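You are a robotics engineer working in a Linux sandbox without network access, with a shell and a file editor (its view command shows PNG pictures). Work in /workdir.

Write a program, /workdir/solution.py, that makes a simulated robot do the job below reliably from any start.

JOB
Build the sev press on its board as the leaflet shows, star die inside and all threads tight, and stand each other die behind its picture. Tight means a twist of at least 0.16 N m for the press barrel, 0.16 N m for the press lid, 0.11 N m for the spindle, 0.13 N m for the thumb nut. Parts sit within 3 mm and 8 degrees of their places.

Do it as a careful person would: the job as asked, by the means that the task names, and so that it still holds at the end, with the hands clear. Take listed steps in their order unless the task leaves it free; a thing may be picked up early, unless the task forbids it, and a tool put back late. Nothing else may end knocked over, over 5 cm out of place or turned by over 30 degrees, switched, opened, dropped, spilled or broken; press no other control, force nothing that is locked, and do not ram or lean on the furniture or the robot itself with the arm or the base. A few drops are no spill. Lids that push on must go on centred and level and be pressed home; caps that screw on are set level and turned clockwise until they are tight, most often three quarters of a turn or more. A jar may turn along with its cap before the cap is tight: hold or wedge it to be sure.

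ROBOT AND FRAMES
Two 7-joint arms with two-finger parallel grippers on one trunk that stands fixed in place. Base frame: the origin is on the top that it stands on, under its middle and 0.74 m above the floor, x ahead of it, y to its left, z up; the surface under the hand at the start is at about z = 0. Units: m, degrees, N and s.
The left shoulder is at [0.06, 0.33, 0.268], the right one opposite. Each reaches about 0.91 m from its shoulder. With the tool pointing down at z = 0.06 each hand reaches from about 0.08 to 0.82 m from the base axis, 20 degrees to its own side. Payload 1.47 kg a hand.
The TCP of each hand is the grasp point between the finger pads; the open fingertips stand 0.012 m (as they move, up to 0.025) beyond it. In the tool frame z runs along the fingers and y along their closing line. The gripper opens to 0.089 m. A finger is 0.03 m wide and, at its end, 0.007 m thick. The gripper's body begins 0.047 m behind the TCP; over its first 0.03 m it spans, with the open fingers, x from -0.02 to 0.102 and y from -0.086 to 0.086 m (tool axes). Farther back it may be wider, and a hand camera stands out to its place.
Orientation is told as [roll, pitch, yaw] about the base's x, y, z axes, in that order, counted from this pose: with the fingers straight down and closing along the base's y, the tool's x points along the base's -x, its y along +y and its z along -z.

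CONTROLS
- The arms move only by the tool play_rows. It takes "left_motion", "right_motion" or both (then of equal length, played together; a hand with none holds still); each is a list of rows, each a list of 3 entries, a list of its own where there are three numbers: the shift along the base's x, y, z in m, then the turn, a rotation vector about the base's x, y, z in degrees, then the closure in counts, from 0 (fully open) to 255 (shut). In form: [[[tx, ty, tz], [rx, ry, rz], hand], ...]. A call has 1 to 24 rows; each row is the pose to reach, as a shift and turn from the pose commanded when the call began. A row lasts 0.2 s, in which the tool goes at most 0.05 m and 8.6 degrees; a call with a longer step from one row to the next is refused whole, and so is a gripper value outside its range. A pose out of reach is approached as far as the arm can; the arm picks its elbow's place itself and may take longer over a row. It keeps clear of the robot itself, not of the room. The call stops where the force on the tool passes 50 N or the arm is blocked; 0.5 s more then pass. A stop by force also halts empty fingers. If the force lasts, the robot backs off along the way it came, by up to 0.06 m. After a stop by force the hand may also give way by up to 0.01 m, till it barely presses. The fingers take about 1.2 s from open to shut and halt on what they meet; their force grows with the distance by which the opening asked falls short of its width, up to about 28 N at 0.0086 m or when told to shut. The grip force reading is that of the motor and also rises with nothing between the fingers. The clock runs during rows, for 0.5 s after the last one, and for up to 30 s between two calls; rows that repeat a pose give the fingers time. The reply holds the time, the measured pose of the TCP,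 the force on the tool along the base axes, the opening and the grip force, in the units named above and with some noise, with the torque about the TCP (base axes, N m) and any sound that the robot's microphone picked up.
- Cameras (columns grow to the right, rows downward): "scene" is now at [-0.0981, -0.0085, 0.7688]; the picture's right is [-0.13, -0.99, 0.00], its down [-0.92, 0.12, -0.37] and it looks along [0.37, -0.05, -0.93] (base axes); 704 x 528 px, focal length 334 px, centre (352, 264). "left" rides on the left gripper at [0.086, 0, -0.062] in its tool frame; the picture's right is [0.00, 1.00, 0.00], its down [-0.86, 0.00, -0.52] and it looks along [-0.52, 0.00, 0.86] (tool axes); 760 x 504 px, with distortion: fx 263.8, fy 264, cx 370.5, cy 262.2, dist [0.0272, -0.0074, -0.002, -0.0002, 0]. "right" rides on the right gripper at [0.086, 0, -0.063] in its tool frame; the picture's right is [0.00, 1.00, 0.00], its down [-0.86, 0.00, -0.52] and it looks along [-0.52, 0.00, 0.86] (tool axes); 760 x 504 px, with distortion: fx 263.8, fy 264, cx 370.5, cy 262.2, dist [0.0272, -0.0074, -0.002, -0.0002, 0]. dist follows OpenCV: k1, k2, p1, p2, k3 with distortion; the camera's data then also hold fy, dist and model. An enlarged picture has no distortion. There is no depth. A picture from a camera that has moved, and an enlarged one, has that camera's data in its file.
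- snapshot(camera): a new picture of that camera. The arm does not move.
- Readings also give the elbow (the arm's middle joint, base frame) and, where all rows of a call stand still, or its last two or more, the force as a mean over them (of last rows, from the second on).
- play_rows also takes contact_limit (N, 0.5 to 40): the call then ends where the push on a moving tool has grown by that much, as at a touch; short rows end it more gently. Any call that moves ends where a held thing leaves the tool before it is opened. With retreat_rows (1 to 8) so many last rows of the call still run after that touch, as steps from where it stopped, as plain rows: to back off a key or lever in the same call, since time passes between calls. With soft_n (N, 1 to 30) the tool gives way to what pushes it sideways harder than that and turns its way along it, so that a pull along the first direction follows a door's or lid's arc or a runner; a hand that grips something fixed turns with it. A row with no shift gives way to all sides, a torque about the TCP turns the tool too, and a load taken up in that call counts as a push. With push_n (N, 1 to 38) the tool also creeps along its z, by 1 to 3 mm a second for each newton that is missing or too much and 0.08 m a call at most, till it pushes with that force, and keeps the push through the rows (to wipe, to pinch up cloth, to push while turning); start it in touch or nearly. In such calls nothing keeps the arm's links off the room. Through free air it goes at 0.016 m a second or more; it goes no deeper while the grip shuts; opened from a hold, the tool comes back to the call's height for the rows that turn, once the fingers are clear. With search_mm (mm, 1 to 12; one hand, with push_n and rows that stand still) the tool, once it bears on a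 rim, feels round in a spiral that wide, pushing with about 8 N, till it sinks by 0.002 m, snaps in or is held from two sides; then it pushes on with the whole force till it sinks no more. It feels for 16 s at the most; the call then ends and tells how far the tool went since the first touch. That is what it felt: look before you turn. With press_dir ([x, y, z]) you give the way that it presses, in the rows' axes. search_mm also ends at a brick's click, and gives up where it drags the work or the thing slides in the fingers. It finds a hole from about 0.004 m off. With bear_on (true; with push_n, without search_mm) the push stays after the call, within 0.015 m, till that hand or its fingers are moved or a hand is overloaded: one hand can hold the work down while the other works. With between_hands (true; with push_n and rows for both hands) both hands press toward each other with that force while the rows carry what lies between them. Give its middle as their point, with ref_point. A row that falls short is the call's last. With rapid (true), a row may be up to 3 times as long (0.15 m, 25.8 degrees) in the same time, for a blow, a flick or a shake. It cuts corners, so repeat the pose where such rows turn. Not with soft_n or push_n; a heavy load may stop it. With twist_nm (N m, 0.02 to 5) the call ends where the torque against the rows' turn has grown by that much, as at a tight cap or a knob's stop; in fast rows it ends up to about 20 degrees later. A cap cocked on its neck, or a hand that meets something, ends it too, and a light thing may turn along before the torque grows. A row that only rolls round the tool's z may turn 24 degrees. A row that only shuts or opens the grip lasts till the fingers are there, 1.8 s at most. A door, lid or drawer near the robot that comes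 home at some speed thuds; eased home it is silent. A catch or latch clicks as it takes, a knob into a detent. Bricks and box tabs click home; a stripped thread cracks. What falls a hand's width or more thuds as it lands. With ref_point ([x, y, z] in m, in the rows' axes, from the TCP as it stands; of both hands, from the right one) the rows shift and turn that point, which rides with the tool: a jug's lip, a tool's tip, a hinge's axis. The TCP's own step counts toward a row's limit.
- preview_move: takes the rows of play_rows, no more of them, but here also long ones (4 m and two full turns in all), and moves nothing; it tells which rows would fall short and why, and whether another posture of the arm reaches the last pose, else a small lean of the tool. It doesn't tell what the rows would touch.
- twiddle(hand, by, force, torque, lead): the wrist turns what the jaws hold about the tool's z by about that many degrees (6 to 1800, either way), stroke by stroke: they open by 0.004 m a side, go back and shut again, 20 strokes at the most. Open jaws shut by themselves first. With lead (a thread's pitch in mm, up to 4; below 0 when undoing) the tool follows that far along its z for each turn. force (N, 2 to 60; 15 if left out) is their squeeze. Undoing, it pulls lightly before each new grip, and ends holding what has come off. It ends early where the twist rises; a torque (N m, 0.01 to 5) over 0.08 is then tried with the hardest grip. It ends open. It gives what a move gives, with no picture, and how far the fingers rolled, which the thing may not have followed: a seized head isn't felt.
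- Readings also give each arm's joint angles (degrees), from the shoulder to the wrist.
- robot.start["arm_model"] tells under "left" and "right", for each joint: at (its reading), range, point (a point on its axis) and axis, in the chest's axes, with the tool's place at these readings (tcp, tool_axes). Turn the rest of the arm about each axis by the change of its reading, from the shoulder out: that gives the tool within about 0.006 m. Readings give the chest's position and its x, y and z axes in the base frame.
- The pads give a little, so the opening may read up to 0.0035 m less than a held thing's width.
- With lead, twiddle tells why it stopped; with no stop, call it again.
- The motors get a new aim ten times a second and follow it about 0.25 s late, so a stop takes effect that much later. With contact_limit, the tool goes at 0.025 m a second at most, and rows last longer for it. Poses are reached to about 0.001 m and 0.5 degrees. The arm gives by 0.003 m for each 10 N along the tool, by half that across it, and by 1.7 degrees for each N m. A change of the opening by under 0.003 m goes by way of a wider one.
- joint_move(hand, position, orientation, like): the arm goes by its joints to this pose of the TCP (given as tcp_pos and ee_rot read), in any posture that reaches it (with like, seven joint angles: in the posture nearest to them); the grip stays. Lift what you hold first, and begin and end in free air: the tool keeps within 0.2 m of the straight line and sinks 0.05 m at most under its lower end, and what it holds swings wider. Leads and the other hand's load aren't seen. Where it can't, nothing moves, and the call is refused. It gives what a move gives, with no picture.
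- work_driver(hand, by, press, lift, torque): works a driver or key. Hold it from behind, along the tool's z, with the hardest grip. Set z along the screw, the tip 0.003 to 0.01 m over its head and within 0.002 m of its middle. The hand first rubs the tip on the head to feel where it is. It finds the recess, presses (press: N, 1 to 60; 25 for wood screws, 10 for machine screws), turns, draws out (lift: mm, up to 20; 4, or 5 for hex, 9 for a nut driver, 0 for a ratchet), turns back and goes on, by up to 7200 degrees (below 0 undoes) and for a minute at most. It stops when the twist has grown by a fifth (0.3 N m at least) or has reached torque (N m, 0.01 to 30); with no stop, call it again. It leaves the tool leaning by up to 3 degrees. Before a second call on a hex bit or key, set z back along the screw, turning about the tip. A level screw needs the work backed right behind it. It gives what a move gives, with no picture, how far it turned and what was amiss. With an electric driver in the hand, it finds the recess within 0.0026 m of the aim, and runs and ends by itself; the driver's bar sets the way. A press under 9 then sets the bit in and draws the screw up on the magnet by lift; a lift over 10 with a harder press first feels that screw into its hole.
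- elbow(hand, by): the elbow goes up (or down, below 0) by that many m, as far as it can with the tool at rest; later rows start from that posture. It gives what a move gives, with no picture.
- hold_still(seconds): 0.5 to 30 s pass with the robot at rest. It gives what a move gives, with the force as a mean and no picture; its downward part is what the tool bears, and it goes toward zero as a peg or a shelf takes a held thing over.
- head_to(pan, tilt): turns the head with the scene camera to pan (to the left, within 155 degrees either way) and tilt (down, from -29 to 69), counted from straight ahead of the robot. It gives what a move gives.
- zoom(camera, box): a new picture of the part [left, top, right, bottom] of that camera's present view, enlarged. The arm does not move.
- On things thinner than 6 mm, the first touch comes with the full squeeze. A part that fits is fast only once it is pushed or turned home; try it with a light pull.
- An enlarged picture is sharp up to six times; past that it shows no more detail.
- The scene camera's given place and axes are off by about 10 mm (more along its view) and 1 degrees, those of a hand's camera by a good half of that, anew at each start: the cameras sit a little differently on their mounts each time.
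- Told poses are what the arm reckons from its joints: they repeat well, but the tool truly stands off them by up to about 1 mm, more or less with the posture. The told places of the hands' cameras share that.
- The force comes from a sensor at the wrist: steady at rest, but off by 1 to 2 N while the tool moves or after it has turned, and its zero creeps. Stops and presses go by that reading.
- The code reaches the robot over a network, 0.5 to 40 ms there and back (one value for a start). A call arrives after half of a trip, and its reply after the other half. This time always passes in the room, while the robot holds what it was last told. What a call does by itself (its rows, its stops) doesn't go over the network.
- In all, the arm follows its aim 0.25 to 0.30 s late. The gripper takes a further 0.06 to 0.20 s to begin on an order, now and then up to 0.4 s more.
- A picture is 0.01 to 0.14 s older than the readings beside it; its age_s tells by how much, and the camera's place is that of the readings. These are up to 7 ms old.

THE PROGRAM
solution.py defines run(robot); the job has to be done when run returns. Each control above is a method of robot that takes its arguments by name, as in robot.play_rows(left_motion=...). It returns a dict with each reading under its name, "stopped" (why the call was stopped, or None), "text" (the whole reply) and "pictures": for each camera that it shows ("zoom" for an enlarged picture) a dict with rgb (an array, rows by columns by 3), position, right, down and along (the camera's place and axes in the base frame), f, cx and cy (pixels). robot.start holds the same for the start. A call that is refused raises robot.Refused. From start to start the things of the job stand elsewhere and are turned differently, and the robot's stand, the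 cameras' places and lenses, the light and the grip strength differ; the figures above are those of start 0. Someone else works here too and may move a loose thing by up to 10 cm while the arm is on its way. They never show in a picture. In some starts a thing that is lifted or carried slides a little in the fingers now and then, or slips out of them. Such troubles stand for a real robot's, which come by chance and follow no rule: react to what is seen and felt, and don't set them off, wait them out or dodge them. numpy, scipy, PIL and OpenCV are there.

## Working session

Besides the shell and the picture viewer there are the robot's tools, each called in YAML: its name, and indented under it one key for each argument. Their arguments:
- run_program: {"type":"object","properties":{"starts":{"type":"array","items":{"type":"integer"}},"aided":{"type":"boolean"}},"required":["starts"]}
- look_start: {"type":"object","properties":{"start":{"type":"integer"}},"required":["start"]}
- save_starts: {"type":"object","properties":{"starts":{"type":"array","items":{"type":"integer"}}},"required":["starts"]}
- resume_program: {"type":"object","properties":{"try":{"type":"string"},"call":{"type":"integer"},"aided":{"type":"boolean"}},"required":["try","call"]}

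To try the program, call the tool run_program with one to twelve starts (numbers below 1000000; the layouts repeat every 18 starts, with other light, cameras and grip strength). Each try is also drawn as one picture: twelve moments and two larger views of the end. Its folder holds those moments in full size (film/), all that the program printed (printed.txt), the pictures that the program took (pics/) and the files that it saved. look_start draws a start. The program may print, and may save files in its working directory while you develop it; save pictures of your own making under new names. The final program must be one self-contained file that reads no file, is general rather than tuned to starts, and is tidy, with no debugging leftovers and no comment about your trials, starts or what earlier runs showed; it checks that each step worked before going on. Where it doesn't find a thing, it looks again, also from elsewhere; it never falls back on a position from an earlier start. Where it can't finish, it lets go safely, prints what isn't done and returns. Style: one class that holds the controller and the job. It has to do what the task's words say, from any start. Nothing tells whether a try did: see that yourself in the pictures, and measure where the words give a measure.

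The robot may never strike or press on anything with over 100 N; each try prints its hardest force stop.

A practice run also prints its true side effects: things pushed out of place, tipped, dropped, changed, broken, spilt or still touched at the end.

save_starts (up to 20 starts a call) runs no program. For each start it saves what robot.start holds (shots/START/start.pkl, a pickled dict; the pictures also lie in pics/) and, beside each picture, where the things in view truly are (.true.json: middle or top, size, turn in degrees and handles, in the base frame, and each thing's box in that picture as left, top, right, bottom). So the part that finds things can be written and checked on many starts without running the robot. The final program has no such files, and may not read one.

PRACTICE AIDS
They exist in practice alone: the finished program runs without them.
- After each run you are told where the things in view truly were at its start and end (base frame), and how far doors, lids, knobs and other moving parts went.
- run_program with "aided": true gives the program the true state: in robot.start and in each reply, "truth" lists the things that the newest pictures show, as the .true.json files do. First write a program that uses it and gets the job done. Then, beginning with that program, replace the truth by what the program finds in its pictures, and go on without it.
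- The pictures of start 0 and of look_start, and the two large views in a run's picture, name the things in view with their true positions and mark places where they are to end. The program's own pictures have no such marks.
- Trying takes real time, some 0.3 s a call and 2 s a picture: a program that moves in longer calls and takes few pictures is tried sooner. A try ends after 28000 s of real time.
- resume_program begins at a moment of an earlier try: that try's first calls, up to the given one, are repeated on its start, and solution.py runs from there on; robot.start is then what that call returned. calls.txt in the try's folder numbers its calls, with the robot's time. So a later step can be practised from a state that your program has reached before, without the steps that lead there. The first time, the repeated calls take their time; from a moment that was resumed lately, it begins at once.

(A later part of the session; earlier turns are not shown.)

```bash
cd /workdir; sed -n 275,445p src/e_controller.py
```

```text
                    before = [pose(np.r_[p[:2], max(0.2, start[2, 3])], start[:3, :3]) for p in (start[:, 3], a)]
                    after = [pose(np.r_[p[:2], np.clip(0.2, target[2, 3], b[2])], target[:3, :3]) for p in (b, target[:, 3])] + after
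                across = [nudged(pose(a + (b - a) * k + [detour * np.sin(np.pi * k), 0, 0], start[:3, :3]),
                                 np.r_[0, 0, 0, spin_step * k]) for k in np.linspace(0, 1, 5)]
                if self.clearance(skin, along(across[-1], after, 0.03, 15), solids) < 0.008:
                    return None
                poses = along(across[0], across, 0.03, 15)
                if self.clearance(skin, poses + [shift(z=-0.015) @ p for p in poses if hand in self.held], solids) > 0.015:
                    if self.follow(hand, angles, before + across + after + list(then)) is not None:
                        return before + across + after
                    break
        return None

    def parking(self, hand):
        """The pose and posture, high over the table and to the side, in which the arm waits."""
        at = pointing_down((0.34, SIDE[hand] * 0.46, HIGH), 180 + SIDE[hand] * 25)
        return at, arm_solve(self.arms[hand], at, [-25, -30, 0, 130, 0, 80, 0], 0)

    def overhand(self, hand, target, way):
        """A pose and posture with the wrist outside the tool, from which the arm gets at a target close to its shoulder."""
        arm = self.arms[hand]
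        angles = np.array([0, -20, -50 * way, 120, 150 * way, -75, 0])
        at = arm_chain(arm, angles)[0]
        at = pointing_down(np.r_[at[:2, 3], HIGH], tool_yaw(at))
        angles = arm_solve(arm, at, angles)
        swing = wrap(easy_yaw(hand, target[:3, 3]) - easy_yaw(hand, at[:3, 3]))
        angles[0] += swing * arm["axis"][0, 2]
        angles[6] = wrap(angles[6] + (tool_yaw(target) - tool_yaw(at) - swing) * arm_chain(arm, angles)[2][6, 2])
        angles = np.clip(angles, arm["range"][:, 0] + 8, arm["range"][:, 1] - 8)
        return arm_chain(arm, angles)[0], angles

    def ways_up(self, hand):
        """Lots of waypoints that take the hand up over everything, clear of its shoulder and not too far from it:
        as it is turned, else with its fingers down, else by way of the table's middle, else not quite so high."""
        start = self.aim[hand]
        out = from_shoulder(hand, start[:3, 3])
        reach = np.linalg.norm(out)
        upright = Rotation.align_vectors([-UP], [start[:3, 2]])[0].as_matrix() @ start[:3, :3]
        for top in (max(HIGH, start[2, 3]), max(0.28, start[2, 3])):
            for axes, height, farthest in itertools.product((start[:3, :3], upright), (0.2, 0.13), (0.9, 0.6, 0.45)):
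                low = shift(z=max(0, height - start[2, 3])) @ start
                across = pose(out * (np.clip(reach, 0.25, farthest) / reach - 1))
                yield [low, across @ low if reach < 0.25 else low, across @ pose(np.r_[start[:2, 3], top], axes)]
            for x, y in itertools.product((0.3, 0.42), (-0.1, 0.1, 0.3)):
                middle = pose((x, SIDE[hand] * y, max(start[2, 3], 0.14)), start[:3, :3])
                way = self.route(hand, self.opening(hand), start, self.angles(hand), middle, [])
                if way:
                    yield way + [pose(np.r_[middle[:2, 3], top], upright)]

    def rise(self, hand):
        for waypoints in self.ways_up(hand):
            if np.allclose(self.aim[hand], waypoints[-1], atol=0.01):
                return
            if self.in_reach(hand, waypoints):
                self.move(hand, *waypoints, length=0.045, rest=0)
                return
        raise RuntimeError(f"can't raise the {hand} arm")

    def swing(self, hand, angles):
        at = arm_chain(self.arms[hand], angles)[0] @ turn("y", 180)
        self.call("joint_move", hand=hand, position=at[:3, 3].tolist(), like=angles.tolist(),
                  orientation=Rotation.from_matrix(at[:3, :3]).as_euler("xyz", degrees=True).tolist())
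        self.aim[hand] = self.tool(hand)
        self.feel_load(hand)

    def go_home(self, hand, angles):
        """Takes the arm to a high posture: in short moves where the wrist bends over with a load, or where one move is refused."""
        if np.abs(self.angles(hand) - angles).max() <= 8:
            return
        if max(self.angles(hand)[5], angles[5]) < 0:
            self.park(hand)
        self.rise(hand)
        start = self.angles(hand)
        bends_over = start[5] * angles[5] < 0
        if hand not in self.held or not bends_over:
            with contextlib.suppress(self.robot.Refused):
                return self.swing(hand, angles)
        for share, bend in ((0.17, -58), (0.33, -30), (0.5, -15), (0.5, 15), (0.75, 50)):
            midway = start + share * (angles - start)
            midway[5] = bend * np.sign(angles[5]) if bends_over else midway[5]
            if arm_chain(self.arms[hand], midway)[0][2, 3] > 0.27:
                with contextlib.suppress(self.robot.Refused):
                    self.swing(hand, midway)
        self.swing(hand, angles)

    def park(self, hand):
        self.go_home(hand, self.parking(hand)[1])

    def travel(self, options, opening=None):
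        """Goes to the first of these (hand, target, poses to go on through) that can be reached: from where
        the arm is, else by way of another posture. Gives its number, or None."""
        refused = []
        for stage, (number, (hand, target, then)) in itertools.product(("here", "parked", 1, -1), list(enumerate(options))):
            close = np.linalg.norm(from_shoulder(hand, target[:3, 3])) < CLOSE
            if (stage, hand) in refused:
                continue
            if stage == "here" and (close or hand in self.held or self.angles(hand)[5] > 0):
                start, angles = self.aim[hand], self.angles(hand)
            elif stage == "parked":
                start, angles = self.parking(hand)
            elif stage != "here" and close and from_shoulder(hand, target[:3, 3])[0] > -0.05:
                start, angles = self.overhand(hand, target, stage)
            else:
                continue
            waypoints = self.route(hand, opening or self.opening(hand), start, angles, target, then)
            if waypoints is None:
                continue
            if OTHER[hand] not in self.held:
                self.park(OTHER[hand])
            try:
                self.go_home(hand, angles)
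            except self.robot.Refused:
                refused.append((stage, hand))
                continue
            if opening and abs(opening - self.opening(hand)) > 0.003:
                self.grip(hand, opening)
            if self.in_reach(hand, waypoints + list(then)):
                stopped = self.move(hand, *waypoints, length=0.03 if hand in self.held else 0.045, rest=3)
                if stopped:
                    raise RuntimeError(f"the {hand} arm was stopped on its way: {stopped}")
                return number
        return None

    def travel_cheaply(self, options, opening=None):
        """Goes to one of the cheapest of these (cost, hand, target, poses to go on through, ...) that can
        be reached, and gives it; else None."""
        options = sorted(options, key=lambda option: option[0])
        for first in range(0, min(len(options), 180), 6):
            number = self.travel([option[1:4] for option in options[first:first + 6]], opening)
            if number is not None:
                return options[first + number]
        return None

    @staticmethod
    def strain(hand, tool, wish=0):
        """How far a pose is from the arm's easiest ones, and how closely the arm has to pass the mast."""
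        place = tool[:3, 3] * [1, 1, 0]
        off = wrap(tool_yaw(tool) - easy_yaw(hand, place) - wish)
        passing = np.linalg.norm(segment_points(place, place - from_shoulder(hand, place), 20), axis=1).min()
        return abs(off) / 90 + 8 * abs(np.linalg.norm(from_shoulder(hand, carry(tool, WRIST * UP))) - 0.4) + 80 * max(0, 0.07 - passing)

    # ---- seeing

    def look(self, camera, point=None, radius=None, part=(0, 0, 1, 1)):
        """An enlarged view of what lies within radius of a point, or of a part of the camera's picture."""
        lens = self.lens[camera]
        frame = np.array(part) * np.tile(lens["size"], 2)
        if point is not None:
            told = self.head if camera == "scene" else self.tool(camera) @ self.mount[camera]
            seen = carry(inverse(told @ self.correction[camera]), point)
            half = lens["size"] / 2 * np.clip(2 * lens["f"] * radius * np.linalg.norm(seen) / seen[2] ** 2 / lens["size"][1], 1 / 6, 1)
            middle = np.clip(pixels(lens, seen), half, lens["size"] - half)
            frame = np.r_[middle - half, middle + half]
        picture = self.call("zoom", camera=camera, box=[round(v) for v in frame])["pictures"]["zoom"]
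        told = told_camera(picture)
        view = dict(name=camera, rgb=picture["rgb"], f=picture["f"], centre=np.array([picture["cx"], picture["cy"]]) - 0.5,
                    told=told, camera=told @ self.correction[camera], hands=[])
        if camera == "scene":
            self.head = told
        else:
            view["tool"], view["read"] = told @ inverse(self.mount[camera]), self.tool(camera)
            if self.calibrated:
                self.bias[camera] += 0.3 * (view["tool"] - view["read"])[:3, 3]
        for hand in HANDS:
            tool = view["tool"] if hand == camera else self.tool(hand)
            view["hands"] += placed(tool, hand_solids(self.opening(hand)))
        return view

    def occluders(self, view, name):
        solids = self.solids(without=[name]) + view["hands"]
        for hand, (held, at) in self.held.items():
```

```bash
cd /workdir; sed -n 1,330p src/f_job.py
```

```text
    def tell_patterns(self, view, spots, scale):
        """The name of the die whose pattern shows at each of these poses, or None if that is unclear."""
        scores = np.zeros((len(spots), len(SPARE_DIES)))
        field = edge_field(view, max(0.6, 0.15 * MM / pixel_size(view, np.mean(spots, 0)[:3, 3])))
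        for (i, at), (j, name) in itertools.product(enumerate(spots), enumerate(SPARE_DIES)):
            edges = moved(at, die_pattern(name, 0) * [scale, scale, 1, 1, 1, 1])
            edges = edges[in_sight(view, edges[:, :3], [], view["hands"]) & (edges[:, 2] > 0.02)]
            if len(edges):
                scores[i, j] = edge_score(view, edges, square_grid(0.0015, 0.0003) @ at[:3, :3].T, field).max()
        orders = sorted(itertools.permutations(range(len(spots))), key=lambda order: -scores[range(len(spots)), order].sum())
        best, second = (scores[range(len(spots)), order] for order in orders[:2])
        return [SPARE_DIES[j] for j in orders[0]] if best.min() > 0.15 and best.sum() > second.sum() + 0.2 else None

    def views_of(self, name, yaws, height, back):
        """Takes a hand to one side of a thing after another, and gives the hand each time that it has measured it there."""
        yaws = list(yaws)
        for _ in range(4):
            at = self.things[name]
            choices = [(hand, pointing_down(np.r_[at[:2, 3], height], yaw_of(at) + yaw) @ shift(x=back), yaw)
                       for hand in HANDS for yaw in yaws]
            choices.sort(key=lambda choice: self.strain(*choice[:2]))
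            number = self.travel([(hand, target, []) for hand, target, _ in choices])
            if number is None:
                break
            hand, _, yaw = choices[number]
            if self.locate(hand, name, 0.012):
                yaws.remove(yaw)
                yield hand
            else:
                self.find_again(hand, name)

    def read_board(self):
        """Learns from the pictures on the board which slot is for which die."""
        for hand in self.views_of("board", range(0, 360, 90), 0.19, 0):
            spots = [self.things["board"] @ shift(x * MM, y * MM, 0.024) for x, y in PICTURES]
            names = self.tell_patterns(self.look(hand, np.mean(spots, 0)[:3, 3], 0.06), spots, 0.74)
            if names:
                self.slots = dict(zip(names, SLOTS))
                return
        raise RuntimeError("can't read the pictures on the board")

    def read_dies(self):
        """Learns which die stands where in the die holder."""
        for hand in self.views_of("die holder", (0, 180, -25, 25, 155, 205), 0.16, 0.1):
            spots = [self.things["die holder"] @ shift(x=x, z=0.0294) @ turn("z", 90) @ STANDING for x in (-0.09, -0.03, 0.03, 0.09)]
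            view = self.look_at(hand, "die holder", self.things["die holder"], -0.02)
            face = np.sign(carry(inverse(spots[0]), view["camera"][:3, 3])[2]) * 1.5 * MM
            names = self.tell_patterns(view, [at @ shift(z=face) for at in spots], 1)
            if names:
                self.things.update(zip(names, spots))
                self.carrier.update(dict.fromkeys(names, "die holder"))
                return
        raise RuntimeError("can't tell the dies apart")

    def prepare(self):
        self.measure_table()
        self.survey(["board", "leaflet"])
        for hand in HANDS:
            self.calibrate(hand)
        self.park("right")
        self.adjust([self.look("scene", self.things["board"][:3, 3], 0.14)], slack_of([0.1] * 3, [0.02] * 3))
        self.calibrated = True
        self.measure_table()
        self.locate("scene", "leaflet", 0.03)
        self.survey(FIXTURES[2:] + LOOSE)
        for name, at in (("star die", shift(y=-0.04, z=0.0255)), ("spindle", shift(y=0.04, z=0.012))):
            self.things[name], self.carrier[name] = self.things["parts holder"] @ at, "parts holder"
        self.read_board()
        self.read_dies()
        self.home = {name: [(holder, inverse(self.things[holder]) @ self.things[name])] for name, holder in self.carrier.items()}

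    # ---- taking

    def look_at(self, camera, name, at, margin=0.012):
        return self.look(camera, carry(at, MODELS[name]["middle"]), MODELS[name]["radius"] + margin)

    def locate(self, camera, name, reach):
        """Measures a thing that stands. Tells whether it was there."""
        guess = self.things[name]
        view = self.look_at(camera, name, guess, reach + 0.004)
        at, share = self.measure(view, name, guess, reach, 6 if MODELS[name]["period"] else 0)
        if share > FOUND:
            self.place(name, at)
        return share > FOUND

    def find_again(self, hand, name):
        """Looks for a thing that isn't where it was: first close by, then all over the table."""
        if name in self.carrier and not self.locate(hand, self.carrier[name], 0.012):
            name = self.carrier[name]
        riders = {rider: self.things.pop(rider) for rider in self.riders(name)}
        last = self.things.pop(name)
        self.carrier.pop(name, None)
        self.search([self.look(hand, last[:3, 3], 0.13)], [name], (last[:3, 3], 0.13))
        if name not in self.things and name not in FIXTURES:
            self.last_seen[name] = last
            raise LookupError(f"the {name} isn't where it was")
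        if name not in self.things:
            self.survey([name])
        if MODELS[name]["period"] == 180 and abs(wrap(yaw_of(self.things[name]) - yaw_of(last))) > 90:
            self.things[name] = self.things[name] @ turn("z", 180)
        self.things.update({rider: self.things[name] @ inverse(last) @ at for rider, at in riders.items()})

    def riders(self, name):
        direct = [rider for rider, carrier in self.carrier.items() if carrier == name]
        return direct + [further for rider in direct for further in self.riders(rider)]

    @staticmethod
    def grasps(name, at):
        """The tool's poses for taking a part that stands at this pose."""
        grip = GRIPS[name]
        spots = carry(at, np.array([(x, 0, 0) for x in ((-0.06, 0, 0.06) if name == "die holder" else (0,))]))
        return [pointing_down(spot + (grip.tips * MM + finger_tip(grip.width * MM)) * UP, yaw_of(at) + yaw)
                for spot in spots for yaw in range(0, 360, grip.step)]

    def shunned(self, tool):
        """Whether the fingers have failed at such a grip before."""
        return any(np.linalg.norm((tool - other)[:3, 3]) < 0.006 and abs(tool[:3, 1] @ other[:3, 1]) > 0.95 for other in self.blocked)

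    def ranked(self, choices, opening, touched, wish=0):
        """The (hand, pose, cost) choices at which the hand has room, as (hand, pose), the best first.
        The fingers may come close to the things named in touched."""
        costs = []
        for hand, tool, cost in choices:
            room = min(self.clearance(self.hand_skin(hand, opening * MM, bare=True), [tool, shift(z=0.03) @ tool], self.obstacles(hand, touched)),
                       self.clearance(skin_of(hand_solids(opening * MM)[1]), [tool], self.solids() + [TABLE]))
            if room > 0.003:
                costs.append((cost + self.strain(hand, tool, wish) + 150 * max(0, 0.018 - room), hand, tool))
        return [choice[1:] for choice in sorted(costs, key=lambda choice: choice[0])]

    def headroom(self, name, tool):
        """How far the hand has to rise from a grasp to be over the part."""
        fingers = np.vstack([skin_of(solid) for solid in hand_solids(GRIPS[name].coming * MM)])
        return carry(self.things[name], MODELS[name]["skin"])[:, 2].max() - carry(tool, fingers)[:, 2].min()

    def hover(self, name, hands):
        """Takes one of these hands over a part. Gives the hand and the part's pose in its fingers to be, or None."""
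        choices = [(hand, tool, 4 * self.shunned(tool)) for hand in hands for tool in self.grasps(name, self.things[name])]
        choices = self.ranked(choices, GRIPS[name].coming, [name, self.carrier.get(name)])
        number = self.travel([(hand, shift(z=max(self.headroom(name, tool) + 0.03, 0.14 - tool[2, 3])) @ tool, [tool])
                              for hand, tool in choices], GRIPS[name].coming * MM)
        return None if number is None else (choices[number][0], inverse(choices[number][1]) @ self.things[name])

    def close_in(self, hand, name, within, width):
        """Goes the last bit to a part and shuts the fingers on it."""
        tool = self.things[name] @ inverse(within)
        if self.steer(hand, tool, contact_limit=6) and np.linalg.norm((self.tool(hand) - tool)[:3, 3]) > 0.002:
            trouble = f"the fingers met something at the {name}"
        elif self.shut(hand, width):
            return
        else:
            trouble = f"the fingers missed the {name}"
        self.blocked.append(tool)
        if name not in FIXTURES:
            self.forget(name)
        raise LookupError(trouble)

    def seize(self, name, hands=HANDS):
        """Measures a thing from above and shuts the fingers on it. Gives the hand and the thing's pose
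        in it, or None if no hand gets at it."""
        marker = self.carrier[name] if name in SPARE_DIES else name
        for _ in range(3):
            hovering = self.hover(name, hands)
            if hovering is None:
                return None
            hand, within = hovering
            top = self.headroom(name, self.things[name] @ inverse(within))
            if self.locate(hand, marker, 0.012):
                self.move(hand, shift(z=top + 0.008) @ self.things[name] @ inverse(within), length=0.02, rest=3)
                if self.locate(hand, marker, 0.004):
                    self.steer(hand, shift(z=top + 0.003) @ self.things[name] @ inverse(within))
                    self.close_in(hand, name, within, GRIPS[name].width)
                    return hand, within
                self.lift(hand, 0.06)
            self.find_again(hand, marker)
        if name not in FIXTURES:
            self.forget(name)
        raise LookupError(f"can't measure the {name}")

    def take(self, name, hands=HANDS):
        """Grips a part that stands, measures it in the fingers and lifts it. Gives the hand, or None."""
        seized = self.seize(name, hands)
        if seized is None:
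            return None
        hand, within = seized
        if name in SPARE_DIES:
            within[[0, 2], 3] = (inverse(self.tool(hand)) @ self.things[name])[[0, 2], 3]
        else:
            view = self.look_at(hand, name, self.things[name])
            at, share = self.measure(view, name, self.things[name], 0.002, 0, slack_of((2, 2, 0.2), (0.2, 0.2, 2)))
            within = inverse(view["tool"]) @ (at if share > FOUND else self.things[name])
        self.lift_off(hand, name, within)
        return hand

    def lift_off(self, hand, name, within):
        self.held[hand] = name, within
        self.forget(name)
        self.lift(hand, 0.045 if name == "spindle" else 0.03, length=0.005)
        self.check_hold(hand)

    def check_hold(self, hand):
        """Measures the part in the fingers anew, for it may have slid, the barrel by a long way.
        A die that is seen edge-on tells nothing."""
        name, within = self.held[hand]
        if name in DIES and abs(within[1, 2]) > 0.9:
            return
        view = self.look_at(hand, name, self.tool(hand) @ within)
        axes, guess = view["tool"][:3, :3], view["tool"] @ within
        enough = max(FOUND, 0.1 + agreement(view, moved(guess, visible_edges(view, MODELS[name], guess, self.occluders(view, name)))))
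        for sag in (0, 0.012, 0.024) if name == "press barrel" else (0,):
            at, share = self.measure(view, name, shift(z=-sag) @ guess, 0.008, 3, slack_of((2, 0.5, 2), (0.4, 2, 0.5), axes), axes[:, [2, 0, 1]])
            if share > enough:
                enough, self.held[hand] = share, (name, inverse(view["tool"]) @ at)
            if enough > 0.75:
                break

    def draw_out(self):
        """Slides the die holder a little outward if a die stands too close to a shoulder for the hand."""
        out = min((from_shoulder(hand, self.things[die][:3, 3]) for hand in HANDS for die in SPARE_DIES), key=np.linalg.norm)
        seized = self.seize("die holder") if np.linalg.norm(out) < 0.142 else None
        if seized is None:
            return
        hand, _ = seized
        step = out * min(0.152 - np.linalg.norm(out), 0.04) / np.linalg.norm(out)
        others = self.solids(without=["die holder", *SPARE_DIES])
        slides = [pose(carry(turn("z", yaw), step)) for yaw in (0, 20, -20, 40, -40)]
        slide = max(slides, key=lambda slide: min(0.01, self.clearance(MODELS["die holder"]["skin"], [slide @ self.things["die holder"]], others)))
        before = self.tool(hand)
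        self.move(hand, slide @ self.aim[hand], length=0.005, contact_limit=12)
        self.place("die holder", self.tool(hand) @ inverse(before) @ self.things["die holder"])
        self.grip(hand, GRIPS["die holder"].leaving * MM)
        self.lift(hand, 0.06)

    # ---- parts that have fallen

    def holds(self, name):
        """The ways to close the fingers on a part as it lies: the part's pose, the fingertips' pose and the width."""
        for spot, width, short, step in HOLDS[name]:
            at = self.things[name]
            level = 0 if step else np.degrees(np.arctan2(*(at @ spot)[2, 1::-1]))
            for spin_by in level + np.arange(0, 360, step or 30):
                middle = at @ spot @ turn("z", spin_by)
                across = middle[:3, 1]
                if abs(across[2]) < (0.55 if step else 0.2):
                    ahead = np.cross(UP, across) / np.linalg.norm(across[:2])
                    down = pose(middle[:3, 3], np.c_[ahead, across, np.cross(ahead, across)])
                    for lean in range(-30, 61, 15):
                        yield at if MODELS[name]["period"] else middle @ inverse(spot), down @ turn("y", lean) @ shift(z=-short * MM), width

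    @staticmethod
    def landings(name, within, width):
        """The turns of the tool for setting a held part down, each as (cost, pose over the origin), the best first.
        The part is to end as upright, and to drop as little, as the room for the hand allows."""
        ups = np.vstack([LEANS, within[:3, 2]])
        shut, wide = hand_solids(width * MM), hand_solids((width + 12) * MM)
        fingers, body = (np.vstack([skin_of(solid, 1) for solid in solids]) for solids in (shut + wide, wide[:2] + [CAMERA_SOLID]))
        part = -(carry(within, MODELS[name]["skin"]) @ ups.T).min(0)
        heights = np.max([part, 0.002 - (fingers @ ups.T).min(0), 0.009 - (body @ ups.T).min(0), 0.07 - WRIST @ ups.T], axis=0)
        tilts, leans = (np.degrees(np.arccos(np.clip(ups @ axis, -1, 1))) for axis in (within[:3, 2], -UP))
        tilts = np.abs(90 - tilts) if name == "spindle" else np.minimum(tilts, 180 - tilts) if name in REVERSIBLE else tilts
        costs = tilts / 12 + (heights - part) / 0.004 + leans / 40
        return [(costs[i], pose(heights[i] * UP, Rotation.align_vectors([UP], [ups[i]])[0].as_matrix())) for i in np.argsort(costs)[:4]]

    def outlook(self, name, within, width):
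        """The cost of fitting a part that is held in this way, and what comes first: "fit", "pass" to the other hand or "lay" down."""
        if (name in SPARE_DIES and abs(within[1, 2]) > 0.99) or (name == "star die" and within[2, 2] < -0.997):
            return 0, "fit"
        ways = [(self.landings(name, within, width)[0][0] + 1 + 10 * (name in SLENDER), "lay")]
        upright = STANDING if name in SPARE_DIES else np.eye(4)
        tool = upright @ inverse(within)
        if name in PASSABLE and abs(tool[2, 2]) < 0.6:
            skin, giver = self.hand_skin(None, GRIPS[name].coming * MM), placed(tool, hand_solids(width * MM) + [CAMERA_SOLID])
            room = max(self.clearance(skin, [taker], giver) for taker in self.grasps(name, upright))
            ways += [(4 + 300 * max(0, 0.01 - room) + 3 * abs(tool[2, 2]), "pass")] if room > 0.004 else []
        return min(ways)

    def ways_to_grip(self, name, margin):
        """For each hold that leaves room for the hand, the best place on the pads: (cost, tool, part in the tool, width)."""
        others = self.solids(without=[name]) + self.walls + [TABLE]
        solids = others + placed(self.things[name], MODELS[name]["solids"])
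        for at, middle, width in self.holds(name):
            ways, skin = [], self.hand_skin(None, (width + margin) * MM)
            pads = np.vstack([skin_of(solid, 0.006) for solid in hand_solids(width * MM)[2::4]])
            for x, depth in itertools.product((-0.009, 0, 0.009), (0.0012, 0.0025, 0.004, 0.007, 0.011)):
                tool = middle @ shift(x=x, z=depth - finger_tip(width * MM))
                if self.clearance(pads, [tool], others) > -0.0017 and not self.shunned(tool):
                    room = self.clearance(skin, [tool @ shift(z=-back) for back in (0, 0.025, 0.05)], solids)
                    cost = 300 * max(0, 0.006 - room) + 30 * abs(x) + min(0.008 / depth, 6) + 2 * (1 + tool[2, 2])
                    ways += [(cost, tool, inverse(tool) @ at)] if room > 0.0015 else []
            if ways:
                yield min(((cost + self.outlook(name, within, width)[0], tool, within, width)
                           for cost, tool, within in sorted(ways, key=lambda way: way[0])[:4]), key=lambda way: way[0])

    def pick_up(self, name):
        """Lifts a part that lies or has little room, gripped so that it can be stood up. Gives the hand, or None."""
        place = (self.things[SEATS[name].mate] @ self.seats(name)[0][0])[:3, 3]
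        stretch = {hand: 60 * max(0, np.linalg.norm(from_shoulder(hand, place)) - 0.62) for hand in HANDS}
        options = [(cost + self.strain(hand, tool) / 2 + 16 / margin + {"fit": stretch[hand], "pass": stretch[OTHER[hand]], "lay": 0}[way],
                    hand, tool @ shift(z=-0.08), [tool], within, width, margin)
                   for margin in (18, 8) for cost, tool, within, width in self.ways_to_grip(name, margin)
                   for _, way in [self.outlook(name, within, width)] for hand in HANDS]
        chosen = self.travel_cheaply(options, (HOLDS[name][0].width + 18) * MM)
        if chosen is None:
            return None
        _, hand, _, (tool,), within, width, margin = chosen
        self.things[name] = tool @ within
        self.locate(hand, name, 0.003)
        self.things[name][2, 3] = (tool @ within)[2, 3]
        self.grip(hand, (width + margin) * MM)
        self.close_in(hand, name, within, width)
        self.lift_off(hand, name, within)
        return hand

    def way_out(self, name):
        """The shift that takes a part from where it lies toward free room."""
        skin, others = carry(self.things[name], MODELS[name]["skin"]), self.solids(without=[name]) + self.walls

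        def room(way):
            rubbing = min(distance(others, skin + share * way + 0.002 * UP).min() for share in (0.15, 0.3, 0.5, 0.75, 1))
            ending = (skin + way) * [1, 1, 0] + 0.008 * UP
            return np.minimum(distance(others, ending), 0.04).mean() + 10 * min(rubbing, 0) + self.on_table(ending, 0.03).mean()

        return max((length * turn("z", heading)[:3, 0] for heading in range(0, 360, 15) for length in (0.025, 0.05)), key=room)

    def drag(self, name):
        """Draws a part that the fingers can't close on a little way, with their shut tips pressed on it."""
        shape, at = MODELS[name], self.things[name]
        middle, top = carry(at, shape["middle"]), carry(at, shape["skin"])[:, 2].max()
        column = segment_points(np.r_[middle[:2], top], middle, 20)
        way, touch = self.way_out(name), column[np.argmax(np.r_[distance(placed(at, shape["solids"]), column[:-1]) < 0.001, True])]
```

```bash
cd /workdir; sed -n 330,730p src/f_job.py
```

```text
        way, touch = self.way_out(name), column[np.argmax(np.r_[distance(placed(at, shape["solids"]), column[:-1]) < 0.001, True])]
        skin, options = self.hand_skin(None, 0), []
        for hand, yaw, lean in itertools.product(HANDS, range(0, 360, 20), (0, -25, 25, 45)):
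            tool = pointing_down(touch, yaw) @ turn("y", lean) @ shift(x=0.012 * np.sign(lean), z=-finger_tip(0))
            room = self.clearance(skin, [pose(share * way + 0.003 * UP) @ tool for share in (0, 0.5, 1)], self.obstacles(hand, [name]) + [TABLE])
            if room > 0.0015:
                options.append((self.strain(hand, tool) + 200 * max(0, 0.01 - room) + abs(lean) / 10, hand,
                                shift(z=top - touch[2] + 0.03) @ tool, [tool, pose(way) @ tool]))
        chosen = self.travel_cheaply(options, 0.001)
        if chosen is None:
            raise RuntimeError(f"can't get at the {name}")
        _, hand, above, (tool, _) = chosen
        self.forget(name)
        self.move(hand, shift(z=-0.003) @ tool, length=0.003, contact_limit=3)
        self.move(hand, pose(way) @ self.aim[hand], length=0.001 + np.linalg.norm(way) / 40, rest=3, push_n=4, soft_n=12, press_dir=[0, 0, -1])
        self.move(hand, pose(way) @ above, length=0.01)

    def level_star(self):
        """Frees the star die where it is wedged in its ring: takes the ring over the die's post, which lifts
        the die from beneath, moves the ring's wall away from the die's high edge and puts the ring back."""
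        lean = self.things["star die"][:3, 2] * [1, 1, 0]
        hand = self.take("die ring", ["left" if self.things["parts holder"][1, 3] + self.things["die ring"][1, 3] > 0 else "right"])
        if hand is None:
            raise RuntimeError("can't get at the die ring")
        low_side = 0.0025 * self.aim[hand][:3, :3].T @ lean / max(np.linalg.norm(lean), 1e-6)
        on_post = [shift(y=-0.04, z=0.0135) @ turn("z", yaw) @ inverse(self.held[hand][1]) for yaw in range(0, 360, 30)]
        choices = self.ranked([(hand, self.things["parts holder"] @ tool, 0) for tool in on_post], GRIPS["die ring"].width, ["parts holder"])
        number = self.travel([(hand, shift(z=0.06) @ tool, [tool]) for _, tool in choices])
        before = self.things["parts holder"]
        if number is not None and self.locate(hand, "parts holder", 0.008):
            tool = self.things["parts holder"] @ inverse(before) @ choices[number][1]
            for aside in (low_side, 0 * low_side):
                self.steer(hand, shift(z=0.016) @ tool @ pose(aside), contact_limit=7)
                self.steer(hand, tool @ pose(aside), length=0.002, contact_limit=7)
                if (self.tool(hand) - tool)[2, 3] < 0.007:
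                    self.steer(hand, shift(z=(self.tool(hand) - tool)[2, 3]) @ tool @ pose(-1.5 * low_side), length=0.002, contact_limit=3)
                    break
            self.lift(hand, 0.04, length=0.003)
        self.install(hand)
        self.forget("star die")

    def set_down(self, hand):
        """Puts what the hand holds on a free spot of the table, as upright as it can."""
        name, within = self.held[hand]
        width, options = self.opening(hand) / MM, []
        spots = square_grid(0.56, 0.04)
        spots = spots[(spots[:, 0] > 0.19) & self.on_table(spots, 0.12) & (distance(self.solids(), spots + 0.01 * UP) > MODELS[name]["radius"] + 0.04)]
        for (cost, landing), spot, yaw in itertools.product(self.landings(name, within, width), spots, range(0, 360, 45)):
            tool = pose(spot) @ turn("z", yaw) @ landing
            options.append((cost + self.strain(hand, tool) + 2 * np.linalg.norm(spot - self.aim[hand][:3, 3]), tool))
        skin, solids = self.hand_skin(hand, (width + 12) * MM), self.solids()
        chosen = self.travel_cheaply([(cost, hand, shift(z=0.04) @ tool, [tool, tool @ shift(z=-0.07)])
                                      for cost, tool in sorted(options, key=lambda option: option[0])[:400]
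                                      if self.clearance(skin, [tool, tool @ shift(z=-0.07)], solids) > 0.02])
        if chosen is None:
            raise RuntimeError(f"can't find room to set down the {name}")
        self.steer(hand, shift(z=-0.001) @ chosen[3][0], contact_limit=3)
        del self.held[hand]
        self.grip(hand, (width + 12) * MM)
        self.move(hand, self.aim[hand] @ shift(z=-0.07), length=0.008)

    def hand_over(self, giver):
        """Holds a part out upright, for the other hand to take it from above. Gives that hand."""
        name, within = self.held[giver]
        upright = STANDING if name in SPARE_DIES else np.eye(4)
        options = [(abs(wrap(np.degrees(np.arctan2(tool[1, 2], tool[0, 2])) + 85 * SIDE[giver])) / 30 + 10 * abs(x - 0.45) + 10 * z,
                    giver, tool, [tool @ shift(z=-0.13)], at)
                   for x, z, yaw in itertools.product((0.33, 0.39, 0.45), (0.2, 0.25, 0.3), range(0, 360, 15))
                   for at in [shift(x, -0.04 * SIDE[giver], z) @ turn("z", yaw) @ upright] for tool in [at @ inverse(within)]]
        chosen = self.travel_cheaply(options)
        if chosen is None:
            raise RuntimeError(f"can't hold out the {name}")
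        self.check_hold(giver)
        self.steer(giver, chosen[4] @ inverse(self.held[giver][1]))
        self.things[name] = chosen[4]
        hovering = self.hover(name, [OTHER[giver]])
        if hovering is None:
            raise RuntimeError(f"can't pass the {name} to the other hand")
        hand, within = hovering
        self.close_in(hand, name, within, GRIPS[name].width)
        self.forget(name)
        self.held = {hand: (name, within)}
        self.grip(giver, self.opening(giver) + 0.016)
        self.move(giver, self.aim[giver] @ shift(z=-0.13), length=0.015)
        self.check_hold(hand)
        return hand

    def fetch(self, name):
        """Gets a part into a hand, the right way up for fitting it, however it lies. Gives the hand,
        or None if the part has fallen into its seat."""
        for _ in range(7):
            if name not in self.things:
                self.hunt(name)
            if self.carrier.get(name) == SEATS[name].mate:
                return None
            if name == "star die" and (np.abs(carry(inverse(self.things["die ring"]), self.things[name][:3, 3])) < [0.015, 0.015, 0.02]).all():
                self.level_star()
                continue
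            stands = name in self.carrier or (name not in DIES and self.things[name][2, 2] > 0.999)
            hand = self.take(name) if stands else None
            if hand:
                return hand
            hand = self.pick_up(name)
            if hand is None:
                self.drag(name)
                continue
            within = self.held[hand][1]
            _, way = self.outlook(name, within, self.width[hand] / MM)
            if way == "pass":
                return self.hand_over(hand)
            if way == "fit":
                self.held[hand] = name, within if name == "star die" else pose(within[:3, 3]) @ inverse(STANDING)
                return hand
            self.set_down(hand)
        raise RuntimeError(f"can't stand the {name} up")

    # ---- putting

    def seats(self, name):
        """The poses that a part may take on its mate, in the mate's frame, each with a cost."""
        seat, along_board = SEATS[name], yaw_of(self.things["board"]) - yaw_of(self.things[SEATS[name].mate])
        yaws = np.arange(0, 360, seat.step) + along_board * (name == "spindle")
        x, y = self.slots[name] if name in SPARE_DIES else (POCKET * (name == "die ring"), 0)
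        return [(shift(x * MM, y * MM, seat.height * MM) @ turn("z", yaw) @ (STANDING if name in SPARE_DIES else np.eye(4)),
                 abs(wrap(yaw - along_board, 180)) / 10 if name == "cross handle" else 0) for yaw in yaws]

    def bring(self, hand):
        """Carries what the hand holds over its seat. Gives the seat in its mate's frame."""
        name, within = self.held[hand]
        mate, _, entry, _, _ = SEATS[name]
        for _ in range(3):
            choices = [(hand, self.things[mate] @ at @ inverse(within), cost) for at, cost in self.seats(name)]
            choices = self.ranked(choices, GRIPS[name].leaving, ["board", *set(PRESS) & set(self.built)], 60 * (name in THREADS))
            number = self.travel([(hand, shift(z=(entry + 25) * MM) @ tool, [tool]) for hand, tool in choices])
            if number is None:
                raise LookupError(f"the {hand} hand can't reach the place of the {name}")
            seat = inverse(self.things[mate]) @ choices[number][1] @ within
            if self.locate(hand, "board", 0.008):
                return seat
            self.find_again(hand, "board")
        raise RuntimeError("can't measure the board")

    def over(self, hand, seat, height):
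        """The tool's pose at which the held part is so many mm over its seat."""
        name, within = self.held[hand]
        return shift(z=height * MM) @ self.things[SEATS[name].mate] @ seat @ inverse(within)

    def height(self, hand, seat):
        return (self.tool(hand) - self.over(hand, seat, 0))[2, 3] / MM

    def in_slot(self, hand):
        """Whether the held die, eased off its rest, meets a wall on both sides."""
        middle, pushes = shift(z=0.002) @ self.aim[hand], []
        for side in (1, -1):
            self.move(hand, middle, middle @ shift(y=side * 0.002), length=0.002, rest=4)
            pushes.append(self.readings[hand + "_mean force"] @ middle[:3, 1])
        self.move(hand, middle, shift(z=-0.002) @ middle, length=0.002)
        return pushes[1] - pushes[0] > 1.5

    def is_in(self, hand, seat):
        """Whether the held part has gone into its seat, though it may have slid in the fingers."""
        name = self.held[hand][0]
        enough = SEATS[name].rest + (4 if name in DROPPED_IN else 2.5 if name == "spindle" else 1.8)
        if self.height(hand, seat) > enough and name != "piston":
            self.check_hold(hand)
        return self.height(hand, seat) <= enough or (name in SPARE_DIES and self.in_slot(hand))

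    def insert(self, hand, seat):
        """Lines the held part up with its seat and lowers it in; where it stays on the rim, feels for the way in."""
        name = self.held[hand][0]
        mate, _, entry, rest, _ = SEATS[name]
        marker = "board" if name == "cross handle" else mate
        for attempt in range(3):
            if attempt:
                self.locate(hand, "board", 0.008)
            for height in (12, 3):
                self.check_hold(hand)
                if (mate != "board" or height < 12) and not self.locate(hand, marker, 0.002):
                    self.locate(hand, "board", 0.008)
                if self.steer(hand, self.over(hand, seat, entry + height), contact_limit=5):
                    break
            self.steer(hand, self.over(hand, seat, rest - (0 if name in DROPPED_IN else 2)), length=0.002, contact_limit=4)
            if self.is_in(hand, seat):
                return
            if name not in DROPPED_IN:
                self.play(hand, [self.aim[hand]] * 3, push_n=6, search_mm=2.5, press_dir=[0, 0, -1])
                if self.is_in(hand, seat):
                    return
            self.lift(hand, max(entry + 15 - self.height(hand, seat), 12) * MM, length=0.005)
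        raise LookupError(f"the {name} doesn't go in")

    def put_in(self, hand):
        """Takes what the hand holds into its seat, in another posture if the arm falls short. Gives the seat."""
        while True:
            dead_ends = len(self.dead_ends[hand])
            try:
                seat = self.bring(hand)
                self.insert(hand, seat)
                return seat
            except LookupError:
                if len(self.dead_ends[hand]) == dead_ends or dead_ends > 12:
                    raise
                self.lift(hand, 0.03, length=0.005)

    def twist(self, hand):
        """The twist about the tool's axis that resists a clockwise turn."""
        return self.readings[hand + "_ft_torque"][2]

    def centre_on(self, hand, name, height):
        """Brings the open fingers to their place on a part that stands so many mm over its seat."""
        self.grip(hand, GRIPS[name].leaving * MM)
        self.locate(hand, "board", 0.004)
        guess = shift(z=height * MM) @ self.things[name]
        place, at = self.grasps(name, guess)[0][:3, 3], self.sighting(hand, name, guess)
        self.steer(hand, pointing_down(place if at is None else np.r_[at[:2, 3], place[2]], tool_yaw(self.aim[hand])), contact_limit=6)

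    def screw(self, hand, name):
        """Runs a part that is set on its thread down to its seat. Tells whether it stopped there, and not before."""
        pitch, rolled = THREADS[name].pitch, 0
        whole = SEATS[name].rest / pitch * 360
        if self.aim[hand][2, 2] > -0.998:
            self.centre_on(hand, name, SEATS[name].rest)
        for _ in range(8):
            reply = self.call("twiddle", hand=hand, by=min(whole + 400 - rolled, 1080), force=20, torque=0.08, lead=pitch)
            self.aim[hand] = self.tool(hand)
            rolled += reply["fingers rolled"]
            self.centre_on(hand, name, max(0, 0.95 * whole - rolled) / 360 * pitch)
            if reply["stopped"] and rolled > 0.8 * whole:
                return True
            if rolled > whole + 300:
                break
        return False

    def unscrew(self, hand, name):
        """Takes off a part that didn't run down its thread as it should."""
        pitch = THREADS[name].pitch
        for _ in range(3):
            reply = self.call("twiddle", hand=hand, by=-1080, force=20, lead=-pitch)
            if reply["stopped"]:
                break
        self.aim[hand] = self.tool(hand)
        if not self.shut(hand, GRIPS[name].width) or self.move(hand, shift(z=0.03) @ self.aim[hand], length=0.005, contact_limit=6):
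            raise RuntimeError(f"the {name} neither runs down its thread nor comes off")

    def tighten(self, hand, name):
        """Turns a part on in small steps, till the twist is well over what counts as tight or rises no more."""
        thread, zero, twists = THREADS[name], self.twist(hand), [0, 0]
        self.grip(hand, 0)
        if thread.tight > 0.15:
            self.move(hand, shift(z=-0.001) @ self.aim[hand])
        while len(twists) < 36 and max(twists) < thread.goal:
            self.play(hand, [self.aim[hand] @ turn("z", 1.5)] * 3)
            twists.append(self.twist(hand) - zero)
            if len(twists) > 12 and max(twists[-8:]) <= max(twists[:-8]) and sorted(twists)[-2] > thread.tight:
                break
        if max(twists) < thread.goal and sorted(twists)[-2] < thread.tight:
            raise RuntimeError(f"the {name} doesn't get tight")

    def sighting(self, camera, name, seat):
        """The pose of a part that should be at this seat, or None if it doesn't show there."""
        view = self.look_at(camera, name, seat)
        right = view["camera"][:3, 0] * [1, 1, 0]
        plane = np.c_[right, UP, np.cross(right, UP)]
        at, share = self.measure(view, name, seat, 0.003, 0, slack_of((0.7, 0.7, 3), (1, 1, 3)), plane)
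        return at if share > FOUND else None

    def sits(self, camera, name):
        """Whether a part is seen where it was meant to go. The height of thin ones shows poorly."""
        at = self.sighting(camera, name, self.things[name])
        if at is None:
            return False
        step = step_between(self.things[name], at)
        return (np.linalg.norm(step[:2]) < 0.003 and np.degrees(np.linalg.norm(step[3:5])) < 5
                and abs(step[2]) < (0.008 if name in SPARE_DIES or name == "spindle" else 0.003))

    def read_square(self, hand):
        """Measures how the square on the spindle is turned."""
        at = self.things["spindle"]
        view = self.look(hand, at[:3, 3] + 0.088 * UP, 0.014)
        best = []
        for yaw in range(0, 90, 10):
            edges = visible_edges(view, SQUARE, at @ turn("z", yaw), view["hands"])
            fit, _ = fit_edges([(view, edges)], search_edges(view, edges, at @ turn("z", yaw), 0.001, 5), at @ turn("z", yaw), RESTING)
            best.append((edge_score(view, moved(fit, edges), np.zeros((1, 3)), edge_field(view, 1.5))[0], yaw_of(fit)))
        self.things["spindle"] = pose(at[:3, 3]) @ turn("z", max(best)[1])

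    def install(self, hand):
        """Puts what the hand holds in its place and fastens it there."""
        seat = self.put_in(hand)
        self.fasten(hand, *self.held.pop(hand), seat)

    def fasten(self, hand, name, within, seat):
        """Screws down a part that is set on its thread, lets go of it and checks it in its place.
        A barrel that won't take its thread is upside down."""
        mate = SEATS[name].mate
        self.things[name], self.carrier[name] = self.things[mate] @ seat, mate
        if name in THREADS:
            if not self.screw(hand, name):
                self.unscrew(hand, name)
                self.held[hand] = name, turned_over(name, within) if name == "press barrel" else within
                self.forget(name)
                raise LookupError(f"the {name} didn't take its thread")
            self.tighten(hand, name)
        self.grip(hand, GRIPS[name].leaving * MM)
        for height in (0.045, 0.03):
            self.lift(hand, height, length=0.01)
            self.locate(hand, "board", 0.008)
            if self.sits(hand, name):
                break
            if mate != "board":
                self.locate(hand, mate, 0.004)
        else:
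            self.forget(name)
            raise (RuntimeError if name in THREADS else LookupError)(f"the {name} doesn't sit in its place")
        if name == "spindle":
            self.locate(hand, name, 0.002)
            self.read_square(hand)

    def fit(self, name):
        """Fits a part, and before it its mate if that has been taken out again. One that has fallen
        onto its thread is screwed down from there."""
        mate = SEATS[name].mate
        if mate in SEATS and mate not in self.carrier:
            self.fit(mate)
        hand = self.fetch(name)
        if hand:
            self.install(hand)
        elif name in THREADS:
            hand, within = self.seize(name) or (None, None)
            if hand is None:
                raise RuntimeError(f"can't get at the {name}")
            self.fasten(hand, name, within, self.seats(name)[0][0])

    def let_go(self):
        """Takes empty fingers away from the work, and sets down what a hand still holds."""
        for hand in HANDS:
            if hand in self.held:
                self.things.pop(self.held[hand][0], None)
                self.width[hand] = self.opening(hand)
                if self.opening(hand) < 0.0012:
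                    del self.held[hand]
            if hand not in self.held and self.aim[hand][2, 3] < HIGH - 0.01:
                self.grip(hand, self.opening(hand) + 0.012)
                with contextlib.suppress(LookupError):
                    self.move(hand, self.aim[hand] @ shift(z=-0.06), length=0.02)
        for hand in list(self.held):
            self.move(hand, shift(z=0.03) @ self.aim[hand], length=0.005, contact_limit=6)
            self.set_down(hand)

    def persist(self, step, *arguments):
        """Does a step, and begins it again where a part was missed, lost or wouldn't go in."""
        reason = None
        for _ in range(12):
            try:
                if reason:
                    self.let_go()
                return step(*arguments)
            except LookupError as trouble:
                reason = trouble
        raise RuntimeError(reason)

    def build(self):
        self.prepare()
        self.persist(self.draw_out)
        for name in SPARE_DIES + PRESS:
            try:
                self.persist(self.fit, name)
                self.built.append(name)
            except RuntimeError as trouble:
                if name in PRESS:
                    raise
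                print(f"Going on without the {name}: {trouble}.")
                self.let_go()

    def inspect(self):
        """The dies that were stood in their slots but don't show there."""
        self.locate("scene", "board", 0.005)
        return [name for name in self.built if name in SPARE_DIES and not self.sits("scene", name)]

    def work(self):
        """Does the job as far as it can be done, takes the hands away and tells what is left."""
        troubles = RuntimeError, LookupError, ValueError, cv2.error, self.robot.Refused
        try:
            self.build()
        except troubles as trouble:
            print(f"Stopped: {trouble}.")
        for step in (self.let_go, lambda: self.park("left"), lambda: self.park("right")):
            with contextlib.suppress(*troubles):
                step()
        for name in self.inspect() if self.built else ():
            print(f"The {name} doesn't show in its place any more.")
        left = [name for name in SPARE_DIES + PRESS if name not in self.built]
        print("Not fitted: " + ", ".join(left) + "." if left else "The press is built and the dies stand in their slots.")


def run(robot):
    SevPress(robot).work()
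```

```bash
cd /workdir; ls runs | tail -12; grep -n -i -E "refus|go_home|swing" runs/043_start79/out.txt | cut -c1-260 | head -60
```

```text
042_start74
042_start75
042_start76
042_start77
043_start78
043_start79
043_start80
043_start81
043_start83
043_start84
043_start86
043_start89
195:  #101 joint_move REFUSED it found no way there; nothing moved
196:  #102 joint_move REFUSED it found no way there; nothing moved
197:  #103 joint_move REFUSED it found no way there; nothing moved
198:  #104 joint_move REFUSED it found no way there; nothing moved
```

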